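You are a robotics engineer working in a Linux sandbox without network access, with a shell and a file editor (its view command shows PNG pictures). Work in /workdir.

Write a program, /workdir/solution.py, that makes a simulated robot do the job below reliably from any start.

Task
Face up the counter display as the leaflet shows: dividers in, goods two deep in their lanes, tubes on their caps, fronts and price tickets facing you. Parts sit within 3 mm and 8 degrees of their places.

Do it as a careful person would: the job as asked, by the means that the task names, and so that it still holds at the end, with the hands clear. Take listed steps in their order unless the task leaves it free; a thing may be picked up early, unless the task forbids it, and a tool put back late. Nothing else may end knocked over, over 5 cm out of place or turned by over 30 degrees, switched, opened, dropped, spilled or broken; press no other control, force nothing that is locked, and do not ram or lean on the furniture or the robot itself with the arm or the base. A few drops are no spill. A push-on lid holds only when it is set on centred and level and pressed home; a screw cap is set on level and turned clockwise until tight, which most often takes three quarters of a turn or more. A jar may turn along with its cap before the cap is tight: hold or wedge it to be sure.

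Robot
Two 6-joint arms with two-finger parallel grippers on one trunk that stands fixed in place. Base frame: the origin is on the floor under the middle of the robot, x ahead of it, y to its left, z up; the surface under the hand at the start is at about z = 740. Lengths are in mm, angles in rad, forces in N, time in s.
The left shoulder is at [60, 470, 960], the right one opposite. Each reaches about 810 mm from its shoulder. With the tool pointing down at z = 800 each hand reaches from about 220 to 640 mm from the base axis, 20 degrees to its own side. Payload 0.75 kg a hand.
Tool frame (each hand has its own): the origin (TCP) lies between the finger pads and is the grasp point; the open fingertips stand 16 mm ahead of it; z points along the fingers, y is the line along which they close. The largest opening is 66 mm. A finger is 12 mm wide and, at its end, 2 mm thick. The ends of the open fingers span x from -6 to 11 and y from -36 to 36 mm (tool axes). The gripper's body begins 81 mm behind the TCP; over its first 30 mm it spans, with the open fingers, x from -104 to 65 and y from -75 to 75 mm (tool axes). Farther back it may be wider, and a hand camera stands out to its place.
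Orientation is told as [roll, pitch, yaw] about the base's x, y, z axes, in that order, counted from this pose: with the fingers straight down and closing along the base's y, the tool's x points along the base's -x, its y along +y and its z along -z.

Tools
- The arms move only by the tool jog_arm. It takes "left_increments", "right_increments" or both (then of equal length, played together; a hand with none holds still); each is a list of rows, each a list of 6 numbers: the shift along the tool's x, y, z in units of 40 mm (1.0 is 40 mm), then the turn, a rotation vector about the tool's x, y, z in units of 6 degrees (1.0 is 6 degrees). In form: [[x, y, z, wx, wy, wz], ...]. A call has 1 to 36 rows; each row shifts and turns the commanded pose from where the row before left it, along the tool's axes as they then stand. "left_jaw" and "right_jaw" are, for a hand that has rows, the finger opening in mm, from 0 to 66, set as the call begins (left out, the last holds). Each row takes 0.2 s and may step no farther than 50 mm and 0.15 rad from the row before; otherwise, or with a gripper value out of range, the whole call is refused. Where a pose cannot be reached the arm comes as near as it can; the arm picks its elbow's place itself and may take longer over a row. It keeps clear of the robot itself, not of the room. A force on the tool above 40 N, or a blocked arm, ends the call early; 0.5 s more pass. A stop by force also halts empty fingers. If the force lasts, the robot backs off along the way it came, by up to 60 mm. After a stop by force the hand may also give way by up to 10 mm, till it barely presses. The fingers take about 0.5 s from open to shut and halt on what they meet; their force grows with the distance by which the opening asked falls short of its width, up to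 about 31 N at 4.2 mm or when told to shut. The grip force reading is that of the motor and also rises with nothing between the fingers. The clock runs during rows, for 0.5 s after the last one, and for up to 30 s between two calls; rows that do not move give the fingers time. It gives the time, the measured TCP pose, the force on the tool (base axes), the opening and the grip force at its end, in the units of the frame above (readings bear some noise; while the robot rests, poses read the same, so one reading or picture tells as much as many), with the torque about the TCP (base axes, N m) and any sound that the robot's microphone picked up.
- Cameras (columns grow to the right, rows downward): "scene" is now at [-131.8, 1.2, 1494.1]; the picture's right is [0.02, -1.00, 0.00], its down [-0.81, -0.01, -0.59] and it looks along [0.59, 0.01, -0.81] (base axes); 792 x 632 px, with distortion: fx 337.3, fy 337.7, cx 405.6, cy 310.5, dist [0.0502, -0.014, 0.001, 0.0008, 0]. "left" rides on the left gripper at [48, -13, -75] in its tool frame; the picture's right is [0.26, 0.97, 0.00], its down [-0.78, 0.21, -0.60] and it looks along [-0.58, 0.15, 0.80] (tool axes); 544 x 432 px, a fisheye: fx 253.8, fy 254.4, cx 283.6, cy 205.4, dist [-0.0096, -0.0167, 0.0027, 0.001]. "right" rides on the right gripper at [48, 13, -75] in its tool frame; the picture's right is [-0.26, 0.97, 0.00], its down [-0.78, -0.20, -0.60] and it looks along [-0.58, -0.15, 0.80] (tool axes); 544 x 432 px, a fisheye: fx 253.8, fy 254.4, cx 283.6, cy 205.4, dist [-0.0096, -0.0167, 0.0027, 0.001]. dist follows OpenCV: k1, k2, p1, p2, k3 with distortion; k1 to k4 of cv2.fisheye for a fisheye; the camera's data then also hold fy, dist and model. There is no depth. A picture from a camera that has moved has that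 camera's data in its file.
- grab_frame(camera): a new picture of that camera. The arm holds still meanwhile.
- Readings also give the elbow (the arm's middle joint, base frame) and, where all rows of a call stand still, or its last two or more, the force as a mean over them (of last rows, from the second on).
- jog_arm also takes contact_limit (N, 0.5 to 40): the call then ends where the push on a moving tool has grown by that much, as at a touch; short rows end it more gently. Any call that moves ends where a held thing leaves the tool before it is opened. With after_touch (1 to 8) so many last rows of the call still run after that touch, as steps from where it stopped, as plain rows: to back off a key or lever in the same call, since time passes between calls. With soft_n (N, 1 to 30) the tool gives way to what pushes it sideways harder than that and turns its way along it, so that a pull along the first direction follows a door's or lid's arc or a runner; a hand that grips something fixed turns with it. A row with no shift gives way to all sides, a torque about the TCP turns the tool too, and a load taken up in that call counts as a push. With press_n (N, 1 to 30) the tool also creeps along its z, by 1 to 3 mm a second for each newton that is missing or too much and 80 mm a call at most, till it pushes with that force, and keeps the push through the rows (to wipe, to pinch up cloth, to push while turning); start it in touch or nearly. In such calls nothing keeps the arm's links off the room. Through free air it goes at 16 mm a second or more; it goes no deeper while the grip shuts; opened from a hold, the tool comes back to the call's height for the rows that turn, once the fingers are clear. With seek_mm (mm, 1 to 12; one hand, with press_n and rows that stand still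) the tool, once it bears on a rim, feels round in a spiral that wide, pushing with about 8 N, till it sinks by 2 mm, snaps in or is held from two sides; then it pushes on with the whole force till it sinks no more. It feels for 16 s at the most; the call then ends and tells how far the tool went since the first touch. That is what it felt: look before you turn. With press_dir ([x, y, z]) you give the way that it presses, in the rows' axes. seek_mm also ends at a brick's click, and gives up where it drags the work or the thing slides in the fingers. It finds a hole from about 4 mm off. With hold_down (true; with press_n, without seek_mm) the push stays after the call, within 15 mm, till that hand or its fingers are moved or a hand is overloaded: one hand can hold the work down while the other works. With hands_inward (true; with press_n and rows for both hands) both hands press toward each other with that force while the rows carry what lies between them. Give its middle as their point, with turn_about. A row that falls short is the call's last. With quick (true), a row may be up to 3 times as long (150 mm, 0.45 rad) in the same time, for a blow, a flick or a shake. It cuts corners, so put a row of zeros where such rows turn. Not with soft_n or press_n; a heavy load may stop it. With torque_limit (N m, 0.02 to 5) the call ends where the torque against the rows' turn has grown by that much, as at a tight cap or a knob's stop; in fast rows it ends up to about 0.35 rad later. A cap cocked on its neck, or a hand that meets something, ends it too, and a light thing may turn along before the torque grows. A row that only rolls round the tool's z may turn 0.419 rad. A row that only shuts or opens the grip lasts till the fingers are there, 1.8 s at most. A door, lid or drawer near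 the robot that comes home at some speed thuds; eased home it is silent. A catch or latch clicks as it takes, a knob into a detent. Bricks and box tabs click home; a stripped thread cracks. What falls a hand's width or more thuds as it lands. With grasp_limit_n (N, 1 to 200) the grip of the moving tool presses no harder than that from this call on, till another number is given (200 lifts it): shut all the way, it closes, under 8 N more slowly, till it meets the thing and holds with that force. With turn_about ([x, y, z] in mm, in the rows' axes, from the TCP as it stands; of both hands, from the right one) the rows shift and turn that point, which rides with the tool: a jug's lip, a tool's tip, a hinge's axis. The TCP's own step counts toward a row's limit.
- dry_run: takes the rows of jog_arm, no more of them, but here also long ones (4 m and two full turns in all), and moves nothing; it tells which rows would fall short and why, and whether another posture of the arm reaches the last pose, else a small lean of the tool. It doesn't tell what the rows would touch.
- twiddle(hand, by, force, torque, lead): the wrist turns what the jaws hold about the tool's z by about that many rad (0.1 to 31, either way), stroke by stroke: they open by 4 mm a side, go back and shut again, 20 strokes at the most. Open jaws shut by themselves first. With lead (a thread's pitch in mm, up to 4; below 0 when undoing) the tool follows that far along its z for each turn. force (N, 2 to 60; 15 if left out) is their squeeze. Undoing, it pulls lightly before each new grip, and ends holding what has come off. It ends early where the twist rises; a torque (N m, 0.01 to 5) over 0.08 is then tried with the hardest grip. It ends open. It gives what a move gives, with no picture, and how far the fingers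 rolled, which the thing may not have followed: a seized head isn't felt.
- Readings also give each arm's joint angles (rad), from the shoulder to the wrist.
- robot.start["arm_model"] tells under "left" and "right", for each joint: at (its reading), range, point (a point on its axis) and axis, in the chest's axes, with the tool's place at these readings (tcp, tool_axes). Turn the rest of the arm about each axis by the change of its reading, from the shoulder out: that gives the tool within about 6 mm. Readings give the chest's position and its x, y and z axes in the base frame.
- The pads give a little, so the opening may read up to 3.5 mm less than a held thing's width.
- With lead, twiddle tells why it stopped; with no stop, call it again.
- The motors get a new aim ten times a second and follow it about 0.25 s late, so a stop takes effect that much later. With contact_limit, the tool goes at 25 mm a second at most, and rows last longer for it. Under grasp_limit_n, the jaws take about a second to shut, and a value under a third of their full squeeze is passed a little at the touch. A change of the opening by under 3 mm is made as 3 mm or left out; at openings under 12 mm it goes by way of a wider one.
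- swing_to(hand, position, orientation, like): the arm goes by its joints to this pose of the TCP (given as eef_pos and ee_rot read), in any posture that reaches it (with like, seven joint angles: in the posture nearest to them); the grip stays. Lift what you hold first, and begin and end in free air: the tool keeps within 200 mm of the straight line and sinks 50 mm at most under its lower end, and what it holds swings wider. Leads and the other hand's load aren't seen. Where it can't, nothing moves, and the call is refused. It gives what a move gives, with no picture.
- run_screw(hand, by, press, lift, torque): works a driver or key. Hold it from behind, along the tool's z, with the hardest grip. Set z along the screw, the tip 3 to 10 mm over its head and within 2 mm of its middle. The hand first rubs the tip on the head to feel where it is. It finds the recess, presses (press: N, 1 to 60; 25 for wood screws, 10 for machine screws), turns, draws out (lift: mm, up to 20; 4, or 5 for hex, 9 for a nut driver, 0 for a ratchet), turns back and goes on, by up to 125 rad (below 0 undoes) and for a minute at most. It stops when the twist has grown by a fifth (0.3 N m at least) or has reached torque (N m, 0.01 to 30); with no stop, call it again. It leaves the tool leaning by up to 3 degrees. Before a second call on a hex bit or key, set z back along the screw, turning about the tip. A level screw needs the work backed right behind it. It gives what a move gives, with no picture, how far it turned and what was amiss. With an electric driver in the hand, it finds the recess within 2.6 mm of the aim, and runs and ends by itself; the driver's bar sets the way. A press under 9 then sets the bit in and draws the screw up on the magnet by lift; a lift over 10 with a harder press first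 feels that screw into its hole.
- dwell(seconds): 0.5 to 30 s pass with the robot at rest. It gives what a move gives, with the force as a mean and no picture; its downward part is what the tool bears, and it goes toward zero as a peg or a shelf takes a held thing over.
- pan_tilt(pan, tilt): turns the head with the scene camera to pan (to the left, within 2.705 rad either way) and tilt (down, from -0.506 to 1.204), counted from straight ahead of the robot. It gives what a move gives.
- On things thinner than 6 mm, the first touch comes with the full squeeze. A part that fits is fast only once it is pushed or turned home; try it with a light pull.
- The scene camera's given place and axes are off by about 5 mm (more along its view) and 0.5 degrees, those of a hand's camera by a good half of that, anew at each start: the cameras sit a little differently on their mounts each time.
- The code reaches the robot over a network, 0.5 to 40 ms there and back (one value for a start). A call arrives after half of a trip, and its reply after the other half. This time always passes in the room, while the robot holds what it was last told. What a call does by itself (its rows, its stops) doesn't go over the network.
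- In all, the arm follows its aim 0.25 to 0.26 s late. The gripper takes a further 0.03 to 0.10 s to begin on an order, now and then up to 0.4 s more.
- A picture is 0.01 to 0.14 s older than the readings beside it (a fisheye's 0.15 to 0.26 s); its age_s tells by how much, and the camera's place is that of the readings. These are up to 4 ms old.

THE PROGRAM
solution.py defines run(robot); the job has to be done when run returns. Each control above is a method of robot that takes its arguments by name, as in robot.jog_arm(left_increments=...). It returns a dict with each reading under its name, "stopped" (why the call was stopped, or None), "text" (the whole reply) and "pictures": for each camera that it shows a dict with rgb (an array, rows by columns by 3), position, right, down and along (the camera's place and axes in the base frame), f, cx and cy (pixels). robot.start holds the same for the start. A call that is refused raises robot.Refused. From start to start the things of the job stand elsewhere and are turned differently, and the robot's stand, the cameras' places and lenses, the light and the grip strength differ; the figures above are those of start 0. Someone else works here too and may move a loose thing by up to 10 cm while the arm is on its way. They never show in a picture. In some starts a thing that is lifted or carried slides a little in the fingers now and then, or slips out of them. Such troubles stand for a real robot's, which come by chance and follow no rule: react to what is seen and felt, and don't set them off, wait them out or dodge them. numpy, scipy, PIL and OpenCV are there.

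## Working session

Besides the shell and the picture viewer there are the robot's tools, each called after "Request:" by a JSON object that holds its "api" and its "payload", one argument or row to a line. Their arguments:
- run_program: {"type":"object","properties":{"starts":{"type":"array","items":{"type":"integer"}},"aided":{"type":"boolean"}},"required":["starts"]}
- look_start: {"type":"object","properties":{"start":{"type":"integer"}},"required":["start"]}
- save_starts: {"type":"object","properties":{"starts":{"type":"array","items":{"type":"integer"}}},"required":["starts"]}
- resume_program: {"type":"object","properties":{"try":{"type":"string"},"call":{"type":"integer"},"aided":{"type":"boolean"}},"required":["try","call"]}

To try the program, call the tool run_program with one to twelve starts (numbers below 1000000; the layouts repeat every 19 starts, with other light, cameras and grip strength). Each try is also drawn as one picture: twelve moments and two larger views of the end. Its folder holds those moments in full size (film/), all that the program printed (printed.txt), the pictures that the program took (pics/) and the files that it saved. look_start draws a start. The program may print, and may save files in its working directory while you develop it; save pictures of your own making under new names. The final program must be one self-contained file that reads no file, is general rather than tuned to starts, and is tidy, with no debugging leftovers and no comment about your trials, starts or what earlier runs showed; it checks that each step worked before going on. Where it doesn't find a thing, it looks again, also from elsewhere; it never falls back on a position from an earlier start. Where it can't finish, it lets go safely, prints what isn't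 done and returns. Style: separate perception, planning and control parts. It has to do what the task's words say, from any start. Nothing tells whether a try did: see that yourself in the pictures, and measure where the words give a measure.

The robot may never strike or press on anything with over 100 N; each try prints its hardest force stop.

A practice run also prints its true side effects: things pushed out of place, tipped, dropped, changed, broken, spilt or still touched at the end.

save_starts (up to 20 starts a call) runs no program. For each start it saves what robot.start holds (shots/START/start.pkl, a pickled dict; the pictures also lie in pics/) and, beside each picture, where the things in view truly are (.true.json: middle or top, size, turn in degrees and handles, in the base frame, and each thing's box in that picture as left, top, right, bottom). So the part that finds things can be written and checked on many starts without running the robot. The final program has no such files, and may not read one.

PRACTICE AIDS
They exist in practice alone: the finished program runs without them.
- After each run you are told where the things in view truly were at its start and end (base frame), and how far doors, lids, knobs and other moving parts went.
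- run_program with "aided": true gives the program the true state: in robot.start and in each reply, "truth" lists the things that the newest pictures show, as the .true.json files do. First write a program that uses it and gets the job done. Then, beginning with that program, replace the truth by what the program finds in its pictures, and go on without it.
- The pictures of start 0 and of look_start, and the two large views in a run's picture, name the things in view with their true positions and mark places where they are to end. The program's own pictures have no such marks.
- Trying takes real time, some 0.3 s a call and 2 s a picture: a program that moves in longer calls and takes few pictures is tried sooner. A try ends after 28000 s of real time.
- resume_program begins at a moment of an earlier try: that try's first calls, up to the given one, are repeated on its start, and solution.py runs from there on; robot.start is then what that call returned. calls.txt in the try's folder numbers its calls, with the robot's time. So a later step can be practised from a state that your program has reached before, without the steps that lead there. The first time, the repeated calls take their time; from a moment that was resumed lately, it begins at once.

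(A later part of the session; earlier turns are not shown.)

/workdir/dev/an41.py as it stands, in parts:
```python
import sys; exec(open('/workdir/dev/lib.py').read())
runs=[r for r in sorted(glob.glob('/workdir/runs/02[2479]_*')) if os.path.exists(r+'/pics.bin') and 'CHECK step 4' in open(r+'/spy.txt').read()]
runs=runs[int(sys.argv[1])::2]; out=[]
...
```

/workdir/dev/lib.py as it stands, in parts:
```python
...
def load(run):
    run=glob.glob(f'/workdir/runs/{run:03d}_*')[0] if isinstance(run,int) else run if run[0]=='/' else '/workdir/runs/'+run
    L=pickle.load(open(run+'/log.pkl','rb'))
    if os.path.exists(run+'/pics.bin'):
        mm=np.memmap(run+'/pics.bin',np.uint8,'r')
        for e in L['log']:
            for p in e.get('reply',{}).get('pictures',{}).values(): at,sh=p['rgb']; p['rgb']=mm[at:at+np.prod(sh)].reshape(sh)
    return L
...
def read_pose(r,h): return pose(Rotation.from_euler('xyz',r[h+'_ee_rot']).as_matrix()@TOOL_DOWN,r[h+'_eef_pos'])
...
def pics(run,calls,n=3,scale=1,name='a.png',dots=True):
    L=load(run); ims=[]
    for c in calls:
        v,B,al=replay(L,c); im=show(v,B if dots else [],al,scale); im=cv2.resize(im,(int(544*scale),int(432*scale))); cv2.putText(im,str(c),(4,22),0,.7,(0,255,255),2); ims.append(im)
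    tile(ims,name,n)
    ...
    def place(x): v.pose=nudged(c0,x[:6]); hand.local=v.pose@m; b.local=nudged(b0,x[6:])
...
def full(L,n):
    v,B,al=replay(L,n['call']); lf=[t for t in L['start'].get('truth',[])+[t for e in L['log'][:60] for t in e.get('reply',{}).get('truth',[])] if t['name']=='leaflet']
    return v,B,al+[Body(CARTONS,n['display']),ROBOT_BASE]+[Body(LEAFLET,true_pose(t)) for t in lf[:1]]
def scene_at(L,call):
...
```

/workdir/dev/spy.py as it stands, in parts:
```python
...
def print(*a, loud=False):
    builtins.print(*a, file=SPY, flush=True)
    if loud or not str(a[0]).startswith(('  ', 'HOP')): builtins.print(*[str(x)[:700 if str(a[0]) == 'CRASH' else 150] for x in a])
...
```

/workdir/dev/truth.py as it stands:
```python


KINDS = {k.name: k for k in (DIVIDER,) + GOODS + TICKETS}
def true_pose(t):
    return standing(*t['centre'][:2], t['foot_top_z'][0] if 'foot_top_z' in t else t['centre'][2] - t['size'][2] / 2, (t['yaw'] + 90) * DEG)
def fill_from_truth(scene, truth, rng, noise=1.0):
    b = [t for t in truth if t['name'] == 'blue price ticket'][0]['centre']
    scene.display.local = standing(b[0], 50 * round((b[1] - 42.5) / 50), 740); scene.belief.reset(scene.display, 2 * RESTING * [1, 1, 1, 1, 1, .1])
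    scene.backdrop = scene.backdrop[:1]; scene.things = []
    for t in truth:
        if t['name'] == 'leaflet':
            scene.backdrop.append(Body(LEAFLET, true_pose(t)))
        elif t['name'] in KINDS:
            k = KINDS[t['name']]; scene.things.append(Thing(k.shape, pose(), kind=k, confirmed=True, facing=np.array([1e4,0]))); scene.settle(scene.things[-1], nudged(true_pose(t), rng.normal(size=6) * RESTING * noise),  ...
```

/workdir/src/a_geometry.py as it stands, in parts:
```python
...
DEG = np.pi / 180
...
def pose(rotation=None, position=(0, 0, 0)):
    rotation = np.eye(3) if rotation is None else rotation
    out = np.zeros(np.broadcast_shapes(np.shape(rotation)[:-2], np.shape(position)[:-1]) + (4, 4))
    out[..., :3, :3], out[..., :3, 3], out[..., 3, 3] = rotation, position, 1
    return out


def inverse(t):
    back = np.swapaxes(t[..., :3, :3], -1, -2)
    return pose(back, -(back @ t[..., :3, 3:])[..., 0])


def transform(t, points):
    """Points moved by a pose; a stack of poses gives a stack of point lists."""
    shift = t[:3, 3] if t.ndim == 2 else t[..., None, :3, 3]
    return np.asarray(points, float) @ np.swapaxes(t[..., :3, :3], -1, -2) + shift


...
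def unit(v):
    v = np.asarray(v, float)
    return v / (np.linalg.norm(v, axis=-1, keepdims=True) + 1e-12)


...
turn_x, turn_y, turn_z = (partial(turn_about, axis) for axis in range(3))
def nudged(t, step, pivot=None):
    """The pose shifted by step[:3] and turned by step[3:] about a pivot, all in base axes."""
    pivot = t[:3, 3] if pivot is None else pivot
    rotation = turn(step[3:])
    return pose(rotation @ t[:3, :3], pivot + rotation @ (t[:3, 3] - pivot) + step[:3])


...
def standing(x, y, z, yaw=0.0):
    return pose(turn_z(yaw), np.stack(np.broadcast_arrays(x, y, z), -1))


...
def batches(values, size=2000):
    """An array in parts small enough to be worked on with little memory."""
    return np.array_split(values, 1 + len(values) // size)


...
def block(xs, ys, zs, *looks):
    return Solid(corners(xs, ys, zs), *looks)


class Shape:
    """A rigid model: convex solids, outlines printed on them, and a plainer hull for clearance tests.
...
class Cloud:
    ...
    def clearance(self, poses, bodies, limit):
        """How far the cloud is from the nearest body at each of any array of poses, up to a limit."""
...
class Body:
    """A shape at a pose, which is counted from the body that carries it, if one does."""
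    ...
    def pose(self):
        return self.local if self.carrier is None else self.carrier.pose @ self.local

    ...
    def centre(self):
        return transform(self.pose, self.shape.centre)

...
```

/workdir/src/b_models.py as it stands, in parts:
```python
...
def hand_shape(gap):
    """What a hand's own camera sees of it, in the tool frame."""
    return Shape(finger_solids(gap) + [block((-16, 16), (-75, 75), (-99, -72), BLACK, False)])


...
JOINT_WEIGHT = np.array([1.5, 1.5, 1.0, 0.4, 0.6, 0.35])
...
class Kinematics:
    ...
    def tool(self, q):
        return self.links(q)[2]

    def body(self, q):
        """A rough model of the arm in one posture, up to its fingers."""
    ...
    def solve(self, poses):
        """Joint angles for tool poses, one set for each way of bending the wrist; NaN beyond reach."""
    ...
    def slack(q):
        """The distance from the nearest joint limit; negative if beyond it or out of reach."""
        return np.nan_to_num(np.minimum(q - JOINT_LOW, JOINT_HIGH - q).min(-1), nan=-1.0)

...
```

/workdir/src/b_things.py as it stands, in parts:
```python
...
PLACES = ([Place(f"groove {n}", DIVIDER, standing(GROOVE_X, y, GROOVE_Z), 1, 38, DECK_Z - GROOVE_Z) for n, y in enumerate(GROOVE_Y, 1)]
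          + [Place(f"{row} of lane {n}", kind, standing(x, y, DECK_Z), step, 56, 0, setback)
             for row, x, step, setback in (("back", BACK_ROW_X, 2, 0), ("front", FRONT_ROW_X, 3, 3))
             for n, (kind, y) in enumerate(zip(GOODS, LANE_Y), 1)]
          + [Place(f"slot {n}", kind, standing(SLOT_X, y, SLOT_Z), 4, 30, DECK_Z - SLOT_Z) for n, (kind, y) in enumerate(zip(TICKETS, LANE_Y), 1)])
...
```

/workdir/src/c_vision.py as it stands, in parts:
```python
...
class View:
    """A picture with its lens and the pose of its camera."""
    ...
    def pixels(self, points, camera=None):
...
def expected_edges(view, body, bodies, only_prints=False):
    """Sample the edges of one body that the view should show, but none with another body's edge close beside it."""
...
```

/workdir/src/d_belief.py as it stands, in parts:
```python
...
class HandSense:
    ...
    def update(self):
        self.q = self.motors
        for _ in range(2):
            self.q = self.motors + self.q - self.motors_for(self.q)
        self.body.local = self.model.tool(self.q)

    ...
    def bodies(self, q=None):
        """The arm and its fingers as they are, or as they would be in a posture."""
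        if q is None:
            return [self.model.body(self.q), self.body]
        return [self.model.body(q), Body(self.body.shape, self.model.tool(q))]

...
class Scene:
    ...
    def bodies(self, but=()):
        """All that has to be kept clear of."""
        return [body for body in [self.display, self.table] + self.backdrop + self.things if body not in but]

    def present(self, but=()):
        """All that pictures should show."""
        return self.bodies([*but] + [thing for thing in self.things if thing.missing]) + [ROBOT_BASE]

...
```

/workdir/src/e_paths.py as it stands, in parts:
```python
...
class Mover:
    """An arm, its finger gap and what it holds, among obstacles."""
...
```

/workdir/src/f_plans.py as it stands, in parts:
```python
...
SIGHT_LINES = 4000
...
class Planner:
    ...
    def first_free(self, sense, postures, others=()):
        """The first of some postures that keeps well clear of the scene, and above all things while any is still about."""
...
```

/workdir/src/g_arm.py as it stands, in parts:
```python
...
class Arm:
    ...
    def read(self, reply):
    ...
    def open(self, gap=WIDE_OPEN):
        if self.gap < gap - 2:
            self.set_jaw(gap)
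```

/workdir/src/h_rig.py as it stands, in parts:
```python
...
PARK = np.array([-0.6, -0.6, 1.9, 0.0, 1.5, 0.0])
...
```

```bash
cd /workdir; python dev/an35.py; cat dev/off.py | head -40; cat src/e_paths.py
```

```text
back of lane 1 34 n 1.35 | put [ 0.41 -0.  ] [0.52 0.34] | check [ 0.17 -0.06] [0.44 0.42] | end [ 0.4  -0.15] [0.58 0.38] 
back of lane 2 34 n 1.38 | put [0.36 0.22] [0.41 0.41] | check [0.33 0.16] [0.46 0.35] | end [0.7  0.09] [0.48 0.39] 
back of lane 3 34 n 1.24 | put [-0.29  0.4 ] [0.33 0.33] | check [-0.1   0.29] [0.38 0.32] | end [-0.11  0.1 ] [0.43 0.38] 
back of lane 4 34 n 1.15 | put [-0.57  0.17] [0.34 0.37] | check [-0.36  0.05] [0.32 0.38] | end [0.27 0.08] [0.31 0.41] 
front of lane 1 34 n 1.47 | put [ 0.07 -0.05] [0.5  0.45] | check [ 0.09 -0.21] [0.49 0.37] | end [ 0.35 -0.03] [0.37 0.42] 
front of lane 2 34 n 1.47 | put [0.29 0.14] [0.48 0.34] | check [0.17 0.14] [0.45 0.31] | end [0.31 0.18] [0.4 0.3] 
front of lane 3 34 n 1.68 | put [-0.07  0.17] [0.34 0.34] | check [-0.09  0.13] [0.4  0.33] | end [0.08 0.08] [0.28 0.35] 
front of lane 4 34 n 1.15 | put [-0.23  0.01] [0.33 0.32] | check [-0.11 -0.05] [0.33 0.3 ] | end [-0.16 -0.04] [0.29 0.28] 
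0 1 139 [1.4  1.6  1.7  1.7  1.7  1.97]
1 1.4 78 [1.97 1.97 1.97 2.09 2.09 2.21]
1.4 1.7 32 [2.02 2.02 2.02 2.15 2.3  2.7 ]
1.7 2 16 [1.89 2.04 2.04 2.09 2.39 2.7 ]
2 3 7 [1.6  1.7  2.02 2.09 2.12 2.6 ]

back of lane 1 021_start27 n 2 put [ 1.5 -0.1  2.7  0. ] check [1.6 0.1 2.7 0. ] end [1.9 0.3 2.7 0. ]
back of lane 1 022_start31 n 4 put [-0.5 -1.3 -0.3 -2. ] check [-0.6 -1.4 -0.3 -2. ] end [-1.2 -1.2 -0.3 -2. ]
back of lane 2 020_start5 n 1 put [-0.2  1.6 -0.3  2. ] check [-0.3  1.6 -0.3  2. ] end [-1.   1.8 -0.3  2. ]
back of lane 2 020_start6 n 1 put [-0.3  1.   0.7  2.1] check [-0.3  1.2  0.7  2.1] end [-0.8  1.8  0.7  2.1]
back of lane 2 022_start31 n 1 put [1.2 0.6 1.7 1.1] check [1.4 0.9 1.7 1.1] end [0.7 0.5 1.7 1.1]
back of lane 2 027_start64 n 2 put [ 0.   1.7 -0.3  2. ] check [-0.8  1.9 -0.3  2. ] end [-1.   2.2 -0.3  2. ]
back of lane 2 027_start66 n 1 put [-1.   1.  -2.3  0. ] check [-1.3  0.6 -2.3  0. ] end [-2.9  0.4 -2.3  0. ]
back of lane 3 027_start62 n 1 put [-0.5  1.3 -1.3  2. ] check [-0.9  1.5 -1.3  2. ] end [-0.6  1.7 -1.3  2. ]
back of lane 4 027_start62 n 1 put [0.2 1.5 0.3 2. ] check [0.  1.6 0.3 2. ] end [-0.4  1.6  0.3  2. ]
back of lane 4 027_start64 n 2 put [-0.4  2.  -0.7  2. ] check [-0.6  2.4 -0.7  2. ] end [-0.9  2.2 -0.7  2. ]
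back of lane 4 027_start67 n 1 put [-1.4 -0.4 -2.7  0. ] check [-1.8  0.3 -2.7  0. ] end [-2.7  0.3 -2.7  0. ]
front of lane 1 020_start1 n 2 put [ 0.4 -1.7  0.6 -2. ] check [ 0.5 -1.7  0.6 -2. ] end [-0.  -2.1  0.6 -2. ]
front of lane 1 021_start28 n 1 put [ 0.1 -1.4  0.6 -2. ] check [ 0.2 -1.3  0.6 -2. ] end [ 0.4 -1.1  0.6 -2. ]
front of lane 1 022_start32 n 1 put [-0.9 -1.3 -0.4 -2. ] check [-1.2 -1.3 -0.4 -2. ] end [-1.3 -1.7 -0.4 -2. ]
front of lane 1 024_start59 n 1 put [0.3 1.  0.6 2. ] check [0.4 2.2 0.6 2. ] end [0.4 2.  0.6 2. ]
front of lane 2 020_start1 n 4 put [ 2.3 -0.5  2.6  0. ] check [ 2.6 -0.3  2.6  0. ] end [ 2.3 -0.3  2.6  0. ]
front of lane 2 027_start62 n 2 put [-0.4  1.6  0.6  2. ] check [0.6 1.1 0.6 2. ] end [-0.1  1.6  0.6  2. ]
front of lane 3 021_start29 n 2 put [-0.6  1.7 -0.4  2. ] check [-0.9  1.7 -0.4  2. ] end [-0.5  1.7 -0.4  2. ]
front of lane 4 020_start5 n 1 put [0.3 1.4 0.2 2. ] check [0.3 1.6 0.2 2. ] end [0.3 1.6 0.2 2. ]
front of lane 4 021_start29 n 1 put [ 0.1 -1.5 -0.8 -2. ] check [-0.2 -1.4 -0.8 -2. ] end [ 0.  -1.4 -0.8 -2. ]
import sys; exec(open('/workdir/dev/lib.py').read())
run,x0,y0,pname,a,b=sys.argv[1],*map(float,sys.argv[2:4]),sys.argv[4],*map(int,sys.argv[5:7])
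D=Body(DISPLAY,standing(x0,y0,740)); place=[p for p in PLACES if p.name==pname][0]
def view_of(f):
    p=json.load(open(f[:-4]+'.json')); p['rgb']=cv2.imread(f)[:,:,::-1]; return View(p)
for f in sorted(glob.glob(f'/workdir/runs/{run}/pics/*.png'),key=lambda f:int(os.path.basename(f).split('_')[0])):
    n=int(os.path.basename(f).split('_')[0])
    if not a<=n<=b or 'scene' in f: continue
    v=view_of(f); c0=v.pose
    T=Body(place.kind.shape,D.pose@place.local); t0=T.local
    if np.linalg.norm(T.centre-c0[:3,3])>450: continue
    al=[D,Body(TABLE,D.pose),T]+[Body(p.kind.shape,D.pose@p.local) for p in PLACES if p.step==1]
    balance(v,al); best=None
    if len(expected_edges(v,D,al).points)<80: continue
    for s in (50,25,0):
        def pl(x): v.pose=nudged(c0,x)
        ft=align([(v,[D],al)],pl,np.diag(np.r_[12,12,12,.04,.04,.04]**2),s,(1,.6,.3,.15,.1,0,0))
        if best is None or ft.support[D]>best[0]: best=(ft.support[D],v.pose)
    c1=best[1]; v.pose=c1
    if best[0]<.4 or len(expected_edges(v,T,al).points)<30: continue
    def pl(x): v.pose=nudged(c1,x[:6]); T.local=nudged(t0,x[6:])
    ft=align([(v,[D,T],al)],pl,np.diag(np.r_[1.5,1.5,1.5,.005,.005,.005,RESTING*2.5]**2),0,(2,1,.4,0,0))
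    off=inverse(t0)@T.pose; e=c1[:3,3]-T.centre
    if ft.support[T]>.4: print(os.path.basename(f)[:-4],'D %.2f T %.2f n %d'%(ft.support[D],ft.support[T],ft.count[T]),'off',fm(off[:2,3]),'yaw %.1f'%(yaw_of(off)/DEG),'sd',fm(np.sqrt(np.diag(ft.covariance))[6:8]),'far %.0f az %.0f'%(np.linalg.norm(e),np.arctan2(-e[1],-e[0])/DEG))


# ======================================================================
# Planning: paths
# ======================================================================

@dataclass
class Mover:
    """An arm, its finger gap and what it holds, among obstacles."""
    arm: Kinematics
    bodies: list
    gap: float = WIDE_OPEN
    load: Cloud = None
    in_hand: np.ndarray = None

    def clearance(self, q, limit=30.0):
        """The least room that arm, hand and load have in each of a stack of postures, up to a limit."""
        elbow, wrist, tool, _ = self.arm.links(np.atleast_2d(q))
        shoulder = self.arm.shoulder
        balls = np.stack([shoulder + (elbow - shoulder) * t for t in (0.4, 0.6, 0.8, 1)]
                         + [elbow + (wrist - elbow) * t for t in (0.15, 0.3, 0.45, 0.6, 0.75, 0.88, 1)]
                         + [wrist + 40 * tool[:, :3, 2]], 1)
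        least = np.full(len(tool), float(limit))
        for body in self.bodies:
            hull = body.shape.hull
            local = transform(inverse(body.pose), balls)
            at, ball = np.nonzero(np.linalg.norm(local - hull.centre, axis=-1) < hull.radius + ARM_RADII + limit)
            if len(at):
                np.minimum.at(least, at, hull.distance(local[at, ball]) - ARM_RADII[ball])
        parts = [(hand_cloud(self.arm.hand, round(self.gap)), tool)]
        if self.load is not None:
            parts.append((self.load, tool @ self.in_hand))
        for cloud, poses in parts:
            least = np.minimum(least, cloud.clearance(poses, self.bodies + [ROBOT_BASE], limit))
            apart = np.linalg.norm(transform(poses, cloud.centres)[:, :, None] - balls[:, None, :6], axis=-1)
            least = np.minimum(least, (apart - cloud.radii[:, None] - ARM_RADII[:6]).min((1, 2)) + 15)
        return least

    def tilt(self, q):
        return tilt_of(self.arm.tool(q) @ self.in_hand) if self.load is not None else np.zeros(len(q))

    def passable(self, a, b, room, tilt):
        """Whether the straight way between two postures keeps so much room; less will do near its ends."""
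        count = 3 + int(np.abs(b - a) @ [35, 35, 25, 12, 18, 9])
        part = np.linspace(0, 1, count)
        way = a + part[:, None] * (b - a)
        if self.tilt(way).max() > tilt:
            return False
        ends = self.clearance(way[[0, -1]], room) - 2
        needed = np.minimum(room - 2, np.minimum(ends[0] + 40 * part, ends[1] + 40 * (1 - part)))
        return all(np.all(self.clearance(way[k::4], room) >= needed[k::4]) for k in (2, 0, 1, 3) if k < count)

    def roomiest(self, q, tools):
        """Of some tool poses, the one to which a short straight line leads with good room, also in the joints; or None."""
        options = []
        for tool in tools:
            line = self.arm.line(q, tool)
            if line is not None:
                room, slack = self.clearance(line), min(self.arm.slack(line[-1]), 0.06)
                options.append((min(room.min(), 9) + room.mean() / 4 + 80 * slack - 3 * np.abs(line[-1] - q).max(), tool))
        return max(options, key=lambda option: option[0], default=(0, None))[1]

    def waypoints(self, a, b, count, rng):
        """Random postures above the table with the tool turned much as at either end."""
        ends = self.arm.tool(np.array([a, b]))
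        mix = rng.random((count, 1))
        places = ends[0, :3, 3] * mix + ends[1, :3, 3] * (1 - mix) + rng.normal(0, 1, (count, 3)) * [90, 90, 0]
        places[:, 2] = rng.uniform(ends[:, 2, 3].min(), 1220, count)
        scale = rng.choice([0.2, 0.8, 2.0], count)
        turns = turn_z(rng.normal(0, scale)) @ turn_y(rng.normal(0, 0.15, count)) @ turn_x(rng.normal(0, 0.15, count))
        q = self.arm.solve(pose(turns @ ends[rng.integers(2, size=count), :3, :3], places)).reshape(-1, 6)
        raised = np.array([a, b])[rng.integers(2, size=count // 5)]
        raised[:, 1:3] += rng.normal((-0.3, 0.1), 0.2, (len(raised), 2))
        q = np.vstack([q, raised])
        return q[self.arm.slack(q) > 0.03]

    def route(self, a, b, rng):
        """Postures to pass on the way from a to b, ending with b; None if none is found."""
        level = self.tilt(np.array([a, b])).max()
        for count, room, tilt in ((0, 28, 0.4), (100, 28, 0.4), (250, 22, 0.7), (400, 14, 1.2), (600, 13, 1.2)):
            nodes = np.array([a, b])
            if count:
                more = self.waypoints(a, b, count, rng)
                nodes = np.vstack([nodes, more[(self.clearance(more, room) >= room) & (self.tilt(more) < level + tilt)]])
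            cost = np.linalg.norm((nodes[:, None] - nodes) * JOINT_WEIGHT, axis=-1)
            cost, passed = cost + 0.15 * cost ** 2 + 0.3, set()
            for _ in range(1 + count // 2):
                total, before = dijkstra(cost, indices=0, return_predecessors=True)
                if np.isinf(total[1]):
                    break
                chain = [1]
                while chain[0]:
                    chain.insert(0, before[chain[0]])
                for i, j in zip(chain, chain[1:]):
                    if (i, j) not in passed and not self.passable(nodes[i], nodes[j], room, level + tilt):
                        cost[i, j] = cost[j, i] = np.inf
                        break
                    passed.add((i, j))
                else:
                    return nodes[chain[1:]]
        return None
```

```bash
cd /workdir; cat dev/lib.py; sed -n 1,80p dev/fake.py; ls runs/035_start101 | head; ls runs/035_start101/pics | wc -l
```

```text
import glob, pickle, json, time, os
for _f in sorted(glob.glob('/workdir/src/*.py')): exec(compile(open(_f).read(), _f, 'exec'))
np.set_printoptions(precision=2, suppress=True, linewidth=170)
def load(run):
    run=glob.glob(f'/workdir/runs/{run:03d}_*')[0] if isinstance(run,int) else run if run[0]=='/' else '/workdir/runs/'+run
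    L=pickle.load(open(run+'/log.pkl','rb'))
    if os.path.exists(run+'/pics.bin'):
        mm=np.memmap(run+'/pics.bin',np.uint8,'r')
        for e in L['log']:
            for p in e.get('reply',{}).get('pictures',{}).values(): at,sh=p['rgb']; p['rgb']=mm[at:at+np.prod(sh)].reshape(sh)
    return L
def tile(ims,name,n=3):
    ims=list(ims)
    while len(ims)%n: ims.append(np.zeros_like(ims[0]))
    cv2.imwrite('/workdir/v/'+name,np.vstack([np.hstack(ims[i:i+n]) for i in range(0,len(ims),n)]))
def overlay(view,sets,scale=2):
    im=cv2.resize(np.clip(view.rgb[:,:,::-1]*view.gain[::-1],0,255).astype(np.uint8),None,fx=scale,fy=scale,interpolation=cv2.INTER_CUBIC)
    for e in sets:
        px=view.pixels(transform(e.body.pose,e.points))
        for i,p in enumerate(px):
            c=(0,255,255)
            if e.found is not None:
                r=abs((p-e.found[i])@e.normals[i]); c=(0,220,0) if r<1.2*e.noise[i] and e.weight[i]>.3 else (0,0,255) if e.weight[i]>.3 else (255,0,255)
            cv2.circle(im,tuple(np.rint(((p+.5)*scale-.5)*8).astype(int)),8,c,-1,cv2.LINE_AA,3)
    return im
def show(view,tracked,bodies,scale=2,reach=2):
    sets=[expected_edges(view,b,bodies) for b in tracked]
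    for e in sets: match_edges(view,e,reach*e.noise)
    return overlay(view,sets,scale)
def read_pose(r,h): return pose(Rotation.from_euler('xyz',r[h+'_ee_rot']).as_matrix()@TOOL_DOWN,r[h+'_eef_pos'])
def upright(view,at,fov=60,size=(260,400),im=None):
    eye=view.pose[:3,3]; z=unit(np.array(at)-eye); x=unit(np.cross(z,UP)); y=np.cross(z,x); f=size[1]/2/np.tan(fov*DEG/2)
    u,v=np.meshgrid(np.arange(size[0])-size[0]/2,np.arange(size[1])-size[1]/2)
    px=view.pixels(eye+u[...,None]*x+v[...,None]*y+f*z)
    return np.clip(view.sample(px)[:,:,::-1],0,255).astype(np.uint8).copy()
fm=lambda v,k=1:' '.join('%6.1f'%(x*k) for x in v)
exec(open('/workdir/dev/truth.py').read())
def replay(L,call):
    n=[n for n in L['notes'] if n['kind']=='pic' and n['call']==call][0]
    v=View(L['log'][call-1]['reply']['pictures'][n['hand']]); v.pose=n['camera']; v.gain=n['gain']
    B=[Body(DISPLAY,n['display'])]+[Body(KINDS[k].shape,p) for k,p,m in n['things'] if not m]
    al=B+[Body(TABLE,n['display'])]+([Body(hand_shape(round(n['gap'])),n['tool'])] if n['hand']!='scene' else [])
    for h,(q,g) in n.get('arms',{}).items():
        if h!=n['hand']: al=[Kinematics(h).body(q),Body(hand_shape(round(g)),Kinematics(h).tool(q))]+al
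    return v,B,al
def pics(run,calls,n=3,scale=1,name='a.png',dots=True):
    L=load(run); ims=[]
    for c in calls:
        v,B,al=replay(L,c); im=show(v,B if dots else [],al,scale); im=cv2.resize(im,(int(544*scale),int(432*scale))); cv2.putText(im,str(c),(4,22),0,.7,(0,255,255),2); ims.append(im)
    tile(ims,name,n)
def calls(run,a,b):
    L=load(run)
    for i in range(a,b+1):
        e=L['log'][i-1]; r=e.get('reply',{}); h=e['kw'].get('hand') or e['kw'].get('camera') or [k for k in e['kw'] if 'incr' in k][0].split('_')[0]
        if e['name']=='grab_frame': print(i,'pic'); continue
        if not r: print(i,e); continue
        print(i,e['name'][:5],h[0],len(e['kw'].get(h+'_increments',[])),e['kw'].get(h+'_jaw',''),'pos',fm(r[h+'_eef_pos']),'rot',fm(r[h+'_ee_rot'],57.3),'F',fm(r[h+'_force']),'gap',r[h+'_finger_gap'],r[h+'_grasp_force'],r['stopped'] or '',r.get('sound',''))
def truth_at(L,call):
    tr=[]
    for e in L['log'][:call][::-1]:
        if 'reply' in e and e['name']=='grab_frame': return e['reply']['truth']
def single(L,call,name,near,spread=3,fix=None):
    v,B,al=replay(L,call); D=B[0]; b=min([b for b in B if b.shape is KINDS[name].shape],key=lambda b:np.linalg.norm((inverse(D.pose)@b.pose)[:2,3]-near[:2]))
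    c0=v.pose; b0=D.pose@standing(*near); hand=al[-1]; m=inverse(c0)@hand.pose
    if fix: fix(B)
    def place(x): v.pose=nudged(c0,x[:6]); hand.local=v.pose@m; b.local=nudged(b0,x[6:])
    f=align([(v,[D,b],al)],place,np.diag(np.r_[1.5,1.5,1.5,.005,.005,.005,RESTING*spread]**2),0,(2,1,.4,0,0))
    return f,v,b,D,al
def plot(series,size=(320,260),title=''):
    im=np.full((size[1],size[0],3),255,np.uint8); P=np.vstack([np.c_[x,y] for x,y in series]); lo,hi=P.min(0),P.max(0); sp=np.maximum(hi-lo,1e-6); lo=lo-.08*sp; sp=sp*1.16
    to=lambda p:np.rint(np.c_[(p[:,0]-lo[0])/sp[0]*size[0],size[1]-(p[:,1]-lo[1])/sp[1]*size[1]]).astype(np.int32)
    for k in (0,1):
        st=10**np.floor(np.log10(sp[k]/3)); st*=[1,2,5][int(np.searchsorted([2,5],sp[k]/3/st))]
        for v in np.arange(np.ceil(lo[k]/st),(lo[k]+sp[k])/st)*st:
            p=np.array([lo,lo+sp]); p[:,k]=v; a,b=to(p); cv2.line(im,tuple(a),tuple(b),(220,220,220)); cv2.putText(im,'%g'%round(v,4),(int(a[0])+1,int(a[1])-2),0,.35,(90,90,90))
    for (x,y),c in zip(series,[(200,0,0),(0,0,220),(0,150,0),(0,140,220),(160,0,160),(0,0,0)]*5):
        p=to(np.c_[x,y]); cv2.polylines(im,[p],False,c,1,cv2.LINE_AA)
        for q in p: cv2.circle(im,tuple(q),2,c,-1)
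    cv2.putText(im,title,(60,14),0,.5,(0,0,0)); cv2.rectangle(im,(0,0),size,(0,0,0)); return im
def frames(s):
    L=load(glob.glob('/workdir/runs/01[45]_start%d'%s)[0]); return L,[(e['kw']['camera'],e['reply']) for e in L['log'] if e['name']=='grab_frame']
def events(run,thr=3):
    """truth changes of things that are far from both hands"""
    L=load('/workdir/runs/'+run); prev={}; tcp={h:np.array(L['start'][h+'_eef_pos']) for h in SIDES}; gap={h:66 for h in SIDES}; jaw=dict(gap); last=[]
    known=[dict(t) for t in L['start']['truth']]
    for i,e in enumerate(L['log'],1):
        r=e.get('reply',{})
        for h in SIDES:
            if h+'_eef_pos' in r: tcp[h]=np.array(r[h+'_eef_pos'])
            jaw[h]=e['kw'].get(h+'_jaw',jaw[h])
        if r.get('sound'): print(i,'SOUND',r['sound'])
        todo=[]; free=list(known)
        for t in r.get('truth',[]):
            m=[k for k in free if k['name']==t['name'] and np.linalg.norm(np.subtract(k['centre'],t['centre']))<thr and abs(k['tilt']-t['tilt'])<4 and abs(wrap(k['yaw']-t['yaw'],360))<5]
            if m: free=[k for k in free if k is not m[0]]
            else: todo.append(t)
        for t in todo:
            m=[k for k in free if k['name']==t['name']]
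            if not m: known.append(dict(t)); continue
            k=min(m,key=lambda k:np.linalg.norm(np.subtract(k['centre'],t['centre']))-1e3*k.get('held',0))
            held=any(jaw[h]==0 and np.linalg.norm(tcp[h]-t['centre'])<115 for h in SIDES)
            if not held and not k.get('held'): print(i,e['name'][:4],t['name'],k['centre'],k['yaw'],k['tilt'],'->',t['centre'],t['yaw'],t['tilt'],'| tcp',*[np.round(tcp[h]) for h in SIDES])
            k.update(t); k['held']=held
    return L
def full(L,n):
    v,B,al=replay(L,n['call']); lf=[t for t in L['start'].get('truth',[])+[t for e in L['log'][:60] for t in e.get('reply',{}).get('truth',[])] if t['name']=='leaflet']
    return v,B,al+[Body(CARTONS,n['display']),ROBOT_BASE]+[Body(LEAFLET,true_pose(t)) for t in lf[:1]]
def scene_at(L,call):
    n=[n for n in L['notes'] if n['kind']=='pic' and n['call']<=call][-1]; v,B,al=full(L,n)
    sc=Scene(); sc.display.local=n['display']; sc.backdrop+=[a for a in al if a.shape is LEAFLET]
    for t,(k,p,m) in zip(sc.things,n['things']):
        t.local=p; t.missing=m; t.confirmed=True
        for pl in PLACES:
            if pl.kind is t.kind and np.linalg.norm(sc.where(pl)[:3,3]-p[:3,3])<8: t.place=pl
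    for h in sc.hands: h.motors=n['arms'][h.name][0]; h.update()
    return sc
import sys; exec(open('/workdir/dev/lib.py').read()); os.chdir('/tmp')
exec(open('/workdir/dev/rec.py').read()); exec(open('/workdir/dev/spy.py').read())
SAG_PER_TORQUE*=0; SAG_PER_LOAD*=0; PLAY*=0; PLAY_PER_TORQUE*=0
class Fake:
    class Refused(Exception): pass
    def __init__(s, st, risk):
        s.start=pickle.load(open(f'/workdir/shots/{st}/start.pkl','rb')); tr={}; s.risk=risk; s.rng=np.random.default_rng(st)
        for c in ('scene','left','right'):
            for t in json.load(open(f'/workdir/shots/{st}/pics/000_{c}.true.json'))['things']: tr[(t['name'],*t['centre'])]=t
        s.truth=list(tr.values()); s.K={h:Kinematics(h) for h in SIDES}
        s.q={h:np.delete(np.array(s.start[h+'_joint angles']),2) for h in SIDES}; s.t=0; s.gap={h:66. for h in SIDES}; s.carry=None
    def reply(s,stop=None):
        r={'stopped':stop,'t':s.t,'text':''}
        for h in s.q:
            q=s.q[h]; T=s.K[h].tool(q); c=s.carry
            if c and c.arm.hand==h and c.thing.carrier and c.goal is not None and s.gap[h]==0:
                if s.key is not c.goal: s.key=c.goal; s.local=c.thing.local
                foot=(T@s.local)[:3,3]; d=c.goal.pose[2,3]-foot[2]
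                if d>0 and np.linalg.norm(foot[:2]-c.goal.pose[:2,3])<30: T=shifted(T,d*UP); o=s.K[h].solve(T); q=o[np.argmin(np.abs(o-q).max(1))]
            r[h+'_eef_pos']=T[:3,3]; r[h+'_ee_rot']=Rotation.from_matrix(T[:3,:3]@TOOL_DOWN).as_euler('xyz'); r[h+'_joint angles']=np.insert(q,2,0); r[h+'_finger_gap']=s.gap[h] or s.width; r[h+'_grasp_force']=0
        return r
    key=None
    def swing_to(s,hand,position,orientation,like): s.q[hand]=np.delete(np.array(like),2); s.t+=1.5; return s.reply()
    def jog_arm(s,**kw):
        stop=None
        for h in s.q:
            if kw.get(h+'_jaw')==0: s.width=s.carry.hop.grasp.width*(s.rng.random()>s.risk*3)
            s.gap[h]=kw.get(h+'_jaw',s.gap[h])
            for row in kw.get(h+'_increments',[]):
                row=np.array(row); T=s.K[h].tool(s.q[h])@pose(turn(row[3:]*6*DEG),row[:3]*40); o=s.K[h].solve(T); s.q[h]=o[np.argmin(np.abs(o-s.q[h]).max(1))]; s.t+=.2
            if h+'_increments' in kw and s.rng.random()<s.risk and s.carry:
                stop='fake stop'
                if s.gap[h]==0 and s.rng.random()<.3 and s.carry.goal is None: s.width=0; stop='left the tool'
        s.t+=.5
        return s.reply(stop)
def survey(rig):
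    fill_from_truth(rig.scene,F.truth,rig.rng); rig.park(); rig.head=HeadSense(View(F.start['pictures']['scene']),rig.scene.belief)
def look(rig,sense,**k):
    for t in rig.scene.things: t.confirmed=True; t.facing=np.array([1e4,0])
    return {t:1 for t in rig.scene.things}
Rig.survey,Rig.look=survey,look; HandSense.find_mount=lambda s,p,r:setattr(s,'mount',inverse(r)@View(p).pose)
_ci=Carry.__init__
def ci(c,*a): _ci(c,*a); F.carry=c
Carry.__init__=ci; Recorder.save=lambda s:None
F=Fake(int(sys.argv[1]),float(sys.argv[2]) if len(sys.argv)>2 else 0); SPY=open('/tmp/spy%s.txt'%sys.argv[1],'w'); run(F)
calls.txt
film
film.png
pics
printed.txt
solution.py
728
```

```bash
cd /workdir; cat > dev/an43.py <<'EOF'
import sys,re; exec(open('/workdir/dev/lib.py').read())
runs=[r for r in sorted(glob.glob('/workdir/runs/02[79]_*')) if os.path.exists(r+'/pics.bin') and 'CHECK step 4' in open(r+'/spy.txt').read()][:8]
def info(sc,sense,pic,q,goods):
    v=View(pic); tool=sense.model.tool(q); v.pose=tool@sense.mount; c0=v.pose
    al=sc.present()+[Body(hand_shape(66),tool)]; tr=[sc.display]+goods
    sets=[expected_edges(v,b,al) for b in tr]; o=[b.local for b in goods]
    def across(x):
        v.pose=nudged(c0,x[:6])
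        for b,a,s in zip(goods,o,x[6:].reshape(-1,2)): b.local=nudged(a,np.r_[s,0,0,0,0])
        return np.concatenate([np.sum(v.pixels(transform(e.body.pose,e.points))*e.normals,1) for e in sets])
    n=6+2*len(goods); here=across(np.zeros(n)); p=np.r_[[.01]*3,[1e-5]*3,[.01]*(n-6)]
    J=np.stack([(across(p*d)-here)/a for a,d in zip(p,np.eye(n))],1); across(np.zeros(n))
    w=.6/(1.2*np.concatenate([e.noise for e in sets]))**2
    H=J.T@(J*w[:,None])+np.diag(np.r_[[2.]*3,[.006]*3,[1e3]*(n-6)]**-2)
    C=np.linalg.inv(H)[6:,6:]
    return np.array([np.linalg.inv(C[2*i:2*i+2,2*i:2*i+2]+.3**2*np.eye(2)) for i in range(len(goods))]),c0
def vantage(pl,sense,point,distance,azimuth,spread,off,tilt=(.55,.95),low=False):
    draw=partial(pl.rng.uniform,size=SIGHT_LINES); far=draw(.75,1.7)*distance
    sight=turn_z(azimuth+draw(-spread,spread))@turn_y(np.pi-draw(*tilt))@turn_z(draw(-np.pi,np.pi))
    cameras=pose(sight@turn_x(draw(*off)),point-far[:,None]*sight[...,2])
    q=sense.model.solve(cameras@inverse(sense.mount)); q=q[(sense.model.slack(q)>.12)&(np.abs(q[...,4])>.3)]
    eyes=(sense.model.tool(q)@sense.mount)[:,:3,3]
    cost=np.linalg.norm((q-sense.q)*JOINT_WEIGHT,axis=-1)+2*np.abs(np.linalg.norm(eyes-point,axis=1)/distance-1)
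    if low:
        sc=pl.scene; R=Shape([block((-140,140),(-140,140),(0,205))])
        m=Mover(sense.model,sc.bodies()+[Body(R,standing(*t.centre[:2],740)) for t in sc.things if t.is_loose])
        for part in batches(q[np.argsort(cost)],100):
            f=part[m.clearance(part,30)>=30]
            if len(f): return f[0]
        return None
    return pl.first_free(sense,q[np.argsort(cost)])
S={'now':[((140,0,60),300,a,.4,(-.35,.05)) for a in (-.7,.7)],
 'now+2':[((140,0,60),300,a,.4,(-.35,.05)) for a in (-.7,.7)]+[((165,y,60),250,0,.4,(-.35,.05)) for y in (80,-80)],
 'off':[((140,0,60),300,a,.4,(-.45,-.2)) for a in (-.7,.7)],
 'off+2':[((140,0,60),300,a,.4,(-.45,-.2)) for a in (-.7,.7)]+[((165,y,60),250,0,.4,(-.45,-.2)) for y in (80,-80)],
 'only2':[((165,y,60),250,0,.4,(-.35,.05)) for y in (80,-80)],
 'only2off':[((165,y,60),250,0,.4,(-.45,-.2)) for y in (80,-80)],
 'only2low':[((165,y,60),200,0,.4,(-.45,-.2),(.55,.95),True) for y in (80,-80)],
 'pairs':[((165,y,60),250,a,.2,(-.45,-.2)) for y in (80,-80) for a in (-.35,.35)],
}
out={}
for run in runs[int(sys.argv[1])::2]:
    L=load(run); txt=open(run+'/spy.txt').read()
    for step in (2,3):
        call=int(re.findall(r'#(\d+)',txt[:txt.index('CHECK step %d'%step)])[-3])
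        for name,views in S.items():
            sc=scene_at(L,call); pl=Planner(sc,np.random.default_rng(1))
            for h in sc.hands: h.mount=inverse(read_pose(L['start'],h.name))@View(L['start']['pictures'][h.name]).pose
            goods=sorted([t for t in sc.things if t.place and t.place.step==step],key=lambda t:PLACES.index(t.place)); H=0; fs=[]
            for pt,*a in views:
                pt=transform(sc.display.pose,pt)
                for h in sorted(sc.hands,key=lambda h:np.linalg.norm(h.body.pose[:2,3]-pt[:2])):
                    q=vantage(pl,h,pt,*a)
                    if q is not None: break
                else: fs.append('none'); continue
                for g in sc.hands: g.motors=q if g is h else PARK; g.update()
                I,c=info(sc,h,L['start']['pictures'][h.name],q,goods); H=H+I; e=c[:3,3]-pt; fs.append('%s%.0f/%.0f/%.0f'%(h.name[0],np.linalg.norm(e),np.arctan2(-e[1],-e[0])/DEG,np.arcsin(unit(e)[2])/DEG))
            sd=np.sqrt(np.trace(np.linalg.inv(H),axis1=1,axis2=2)) if np.ndim(H) else np.full(4,9.); out.setdefault((step,name),[]).append(sd)
            if len(sys.argv)>2: print(os.path.basename(run),step,name,sd,fs,flush=True)
for k,v in out.items(): print(k,np.mean(v,0),np.max(v,0))
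EOF
export OMP_NUM_THREADS=1 OPENBLAS_NUM_THREADS=1; (timeout 550 python dev/an43.py 0 v > /tmp/a0.txt 2>&1 &  timeout 550 python dev/an43.py 1 v > /tmp/a1.txt 2>&1; wait); head -50 /tmp/a0.txt; tail -16 /tmp/a0.txt; tail -16 /tmp/a1.txt
```

```text
027_start62 2 now [0.7  0.58 0.55 0.72] ['r344/-20/58', 'r339/18/56']
027_start62 2 now+2 [0.5  0.41 0.39 0.5 ] ['r344/-20/58', 'r339/18/56', 'r347/19/54', 'r353/-8/51']
027_start62 2 off [0.74 0.56 0.55 0.64] ['r344/-20/58', 'r334/24/58']
027_start62 2 off+2 [0.49 0.4  0.39 0.49] ['r344/-20/58', 'r334/24/58', 'r347/19/54', 'r336/-11/58']
027_start62 2 only2 [0.66 0.57 0.55 0.67] ['r342/11/56', 'r339/-10/55']
027_start62 2 only2off [0.68 0.55 0.56 0.77] ['r342/11/56', 'r338/-19/58']
027_start62 2 only2low [0.58 0.44 0.5  0.66] ['r197/9/49', 'r204/-17/51']
027_start62 2 pairs [0.44 0.39 0.4  0.5 ] ['r327/-10/58', 'r338/10/58', 'r343/-23/58', 'r332/10/57']
027_start62 3 now [0.59 0.52 0.53 0.65] ['r284/-36/36', 'r300/26/57']
027_start62 3 now+2 [0.42 0.37 0.37 0.44] ['r284/-36/36', 'r300/26/57', 'r262/22/54', 'r246/-11/57']
027_start62 3 off [0.64 0.51 0.51 0.64] ['r292/-30/44', 'r300/26/57']
027_start62 3 off+2 [0.43 0.36 0.35 0.43] ['r292/-30/44', 'r300/26/57', 'r262/22/54', 'r246/-11/57']
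027_start62 3 only2 [0.57 0.51 0.56 0.89] ['l252/-17/45', 'l332/-23/36']
027_start62 3 only2off [0.5  0.45 0.49 0.7 ] ['l239/-17/48', 'l254/-18/38']
027_start62 3 only2low [0.51 0.48 0.5  0.78] ['l227/-19/47', 'l266/-23/36']
027_start62 3 pairs [0.39 0.34 0.34 0.46] ['l239/-29/48', 'l253/10/36', 'l256/-26/39', 'r256/27/43']
027_start64 2 now [0.6  0.54 0.58 0.71] ['r339/-47/58', 'r336/22/57']
027_start64 2 now+2 [0.47 0.39 0.39 0.46] ['r339/-47/58', 'r336/22/57', 'r324/19/54', 'r311/-21/57']
027_start64 2 off [0.58 0.54 0.55 0.66] ['r337/-60/57', 'r323/29/58']
027_start64 2 off+2 [0.44 0.38 0.37 0.43] ['r337/-60/57', 'r323/29/58', 'r323/22/51', 'r309/-9/54']
027_start64 2 only2 [0.6  0.53 0.55 0.7 ] ['r334/-12/58', 'r334/-20/58']
027_start64 2 only2off [0.58 0.54 0.58 0.78] ['r343/-20/53', 'r340/-23/57']
027_start64 2 only2low [0.63 0.45 0.44 0.59] ['r199/21/53', 'r201/-14/53']
027_start64 2 pairs [0.47 0.39 0.37 0.47] ['r327/-26/58', 'r310/10/56', 'r327/-22/57', 'r311/9/57']
027_start64 3 now [0.57 0.52 0.54 0.64] ['r312/-56/56', 'r291/30/58']
027_start64 3 now+2 [0.41 0.35 0.38 0.45] ['r312/-56/56', 'r291/30/58', 'r260/14/51', 'r251/-14/57']
027_start64 3 off [0.56 0.49 0.52 0.67] ['r297/-51/52', 'r291/30/58']
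027_start64 3 off+2 [0.43 0.35 0.34 0.4 ] ['r297/-51/52', 'r291/30/58', 'r266/21/52', 'r262/-8/55']
027_start64 3 only2 [0.58 0.56 0.63 0.89] ['r259/-19/53', 'r244/-21/43']
027_start64 3 only2off [0.55 0.51 0.52 0.62] ['r260/-19/57', 'r256/-13/49']
027_start64 3 only2low [0.59 0.49 0.47 0.73] ['r226/-11/45', 'r235/-19/37']
027_start64 3 pairs [0.39 0.34 0.33 0.4 ] ['r259/-13/57', 'r277/9/54', 'r257/-25/45', 'r258/9/50']
027_start66 2 now [0.7  0.58 0.54 0.68] ['r344/-20/58', 'r334/24/58']
027_start66 2 now+2 [0.5  0.41 0.39 0.48] ['r344/-20/58', 'r334/24/58', 'r347/19/54', 'r353/-8/51']
027_start66 2 off [0.74 0.55 0.54 0.63] ['r344/-20/58', 'r334/24/58']
027_start66 2 off+2 [0.49 0.39 0.38 0.48] ['r344/-20/58', 'r334/24/58', 'r347/19/54', 'r336/-11/58']
027_start66 2 only2 [0.76 0.59 0.59 0.72] ['r340/-19/57', 'r346/-9/58']
027_start66 2 only2off [0.68 0.56 0.56 0.75] ['r342/11/56', 'r339/-10/55']
027_start66 2 only2low [0.54 0.49 0.5  0.61] ['r253/-3/55', 'r296/-18/58']
027_start66 2 pairs [0.44 0.38 0.4  0.52] ['r339/-10/57', 'r346/15/58', 'r346/-20/57', 'r332/10/57']
027_start66 3 now [0.66 0.55 0.57 0.76] ['r301/-31/40', 'r303/19/36']
027_start66 3 now+2 [0.47 0.36 0.35 0.46] ['r301/-31/40', 'r303/19/36', 'r250/21/38', 'r251/-5/42']
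027_start66 3 off [0.66 0.55 0.54 0.74] ['r283/-24/42', 'r303/19/36']
027_start66 3 off+2 [0.47 0.35 0.35 0.46] ['r283/-24/42', 'r303/19/36', 'r250/21/38', 'r251/-5/42']
027_start66 3 only2 [0.54 0.49 0.49 0.7 ] ['l252/-17/45', 'l267/-22/45']
027_start66 3 only2off [0.52 0.48 0.48 0.69] ['l239/-17/48', 'l262/-20/42']
027_start66 3 only2low [0.51 0.46 0.47 0.73] ['l227/-19/47', 'l241/-20/36']
027_start66 3 pairs [0.41 0.35 0.33 0.43] ['l252/-22/51', 'l256/14/49', 'l250/-21/45', 'r262/30/52']
027_start68 2 now [0.68 0.61 0.6  0.69] ['l352/-24/48', 'l351/20/58']
027_start68 2 now+2 [0.47 0.4  0.4  0.48] ['l352/-24/48', 'l351/20/58', 'l321/13/54', 'l350/-21/53']
(2, 'now') [0.67 0.57 0.57 0.7 ] [0.7  0.61 0.6  0.72]
(2, 'now+2') [0.48 0.4  0.39 0.48] [0.5  0.41 0.4  0.5 ]
(2, 'off') [0.69 0.56 0.55 0.66] [0.74 0.59 0.57 0.71]
(2, 'off+2') [0.48 0.39 0.38 0.47] [0.5  0.41 0.39 0.49]
(2, 'only2') [0.67 0.57 0.58 0.81] [0.76 0.59 0.63 1.16]
(2, 'only2off') [0.64 0.56 0.58 0.8 ] [0.68 0.58 0.61 0.91]
(2, 'only2low') [0.59 0.47 0.48 0.65] [0.63 0.51 0.5  0.74]
(2, 'pairs') [0.45 0.39 0.39 0.49] [0.47 0.39 0.4  0.52]
(3, 'now') [0.64 0.53 0.54 0.68] [0.73 0.55 0.57 0.76]
(3, 'now+2') [0.44 0.36 0.36 0.44] [0.47 0.37 0.38 0.46]
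(3, 'off') [0.62 0.52 0.52 0.7 ] [0.66 0.55 0.54 0.74]
(3, 'off+2') [0.44 0.35 0.34 0.44] [0.47 0.36 0.35 0.47]
(3, 'only2') [0.58 0.51 0.54 0.77] [0.62 0.56 0.63 0.89]
(3, 'only2off') [0.57 0.49 0.49 0.69] [0.71 0.51 0.52 0.76]
(3, 'only2low') [0.56 0.47 0.46 0.73] [0.61 0.49 0.5  0.78]
(3, 'pairs') [0.4  0.34 0.33 0.43] [0.41 0.35 0.34 0.46]
(2, 'now') [0.67 0.57 0.56 0.72] [0.7  0.59 0.58 0.76]
(2, 'now+2') [0.5  0.4  0.39 0.47] [0.52 0.41 0.39 0.49]
(2, 'off') [0.72 0.56 0.55 0.65] [0.8  0.58 0.58 0.71]
(2, 'off+2') [0.5  0.4  0.38 0.46] [0.52 0.41 0.38 0.48]
(2, 'only2') [0.61 0.55 0.59 0.82] [0.66 0.6  0.63 1.15]
(2, 'only2off') [0.61 0.53 0.57 0.71] [0.67 0.54 0.59 0.74]
(2, 'only2low') [0.66 0.49 0.5  0.73] [0.71 0.52 0.55 0.86]
(2, 'pairs') [0.44 0.39 0.4  0.49] [0.45 0.41 0.4  0.52]
(3, 'now') [0.73 0.53 0.51 0.67] [0.75 0.54 0.52 0.69]
(3, 'now+2') [0.47 0.37 0.35 0.42] [0.48 0.38 0.36 0.44]
(3, 'off') [0.61 0.51 0.51 0.71] [0.63 0.52 0.51 0.77]
(3, 'off+2') [0.44 0.36 0.34 0.46] [0.48 0.36 0.34 0.48]
(3, 'only2') [0.67 0.5  0.49 0.68] [0.67 0.55 0.52 0.74]
(3, 'only2off') [0.68 0.48 0.46 0.61] [0.7  0.5  0.49 0.67]
(3, 'only2low') [0.58 0.46 0.43 0.7 ] [0.6  0.47 0.45 0.74]
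(3, 'pairs') [0.41 0.34 0.34 0.43] [0.43 0.34 0.34 0.44]
```

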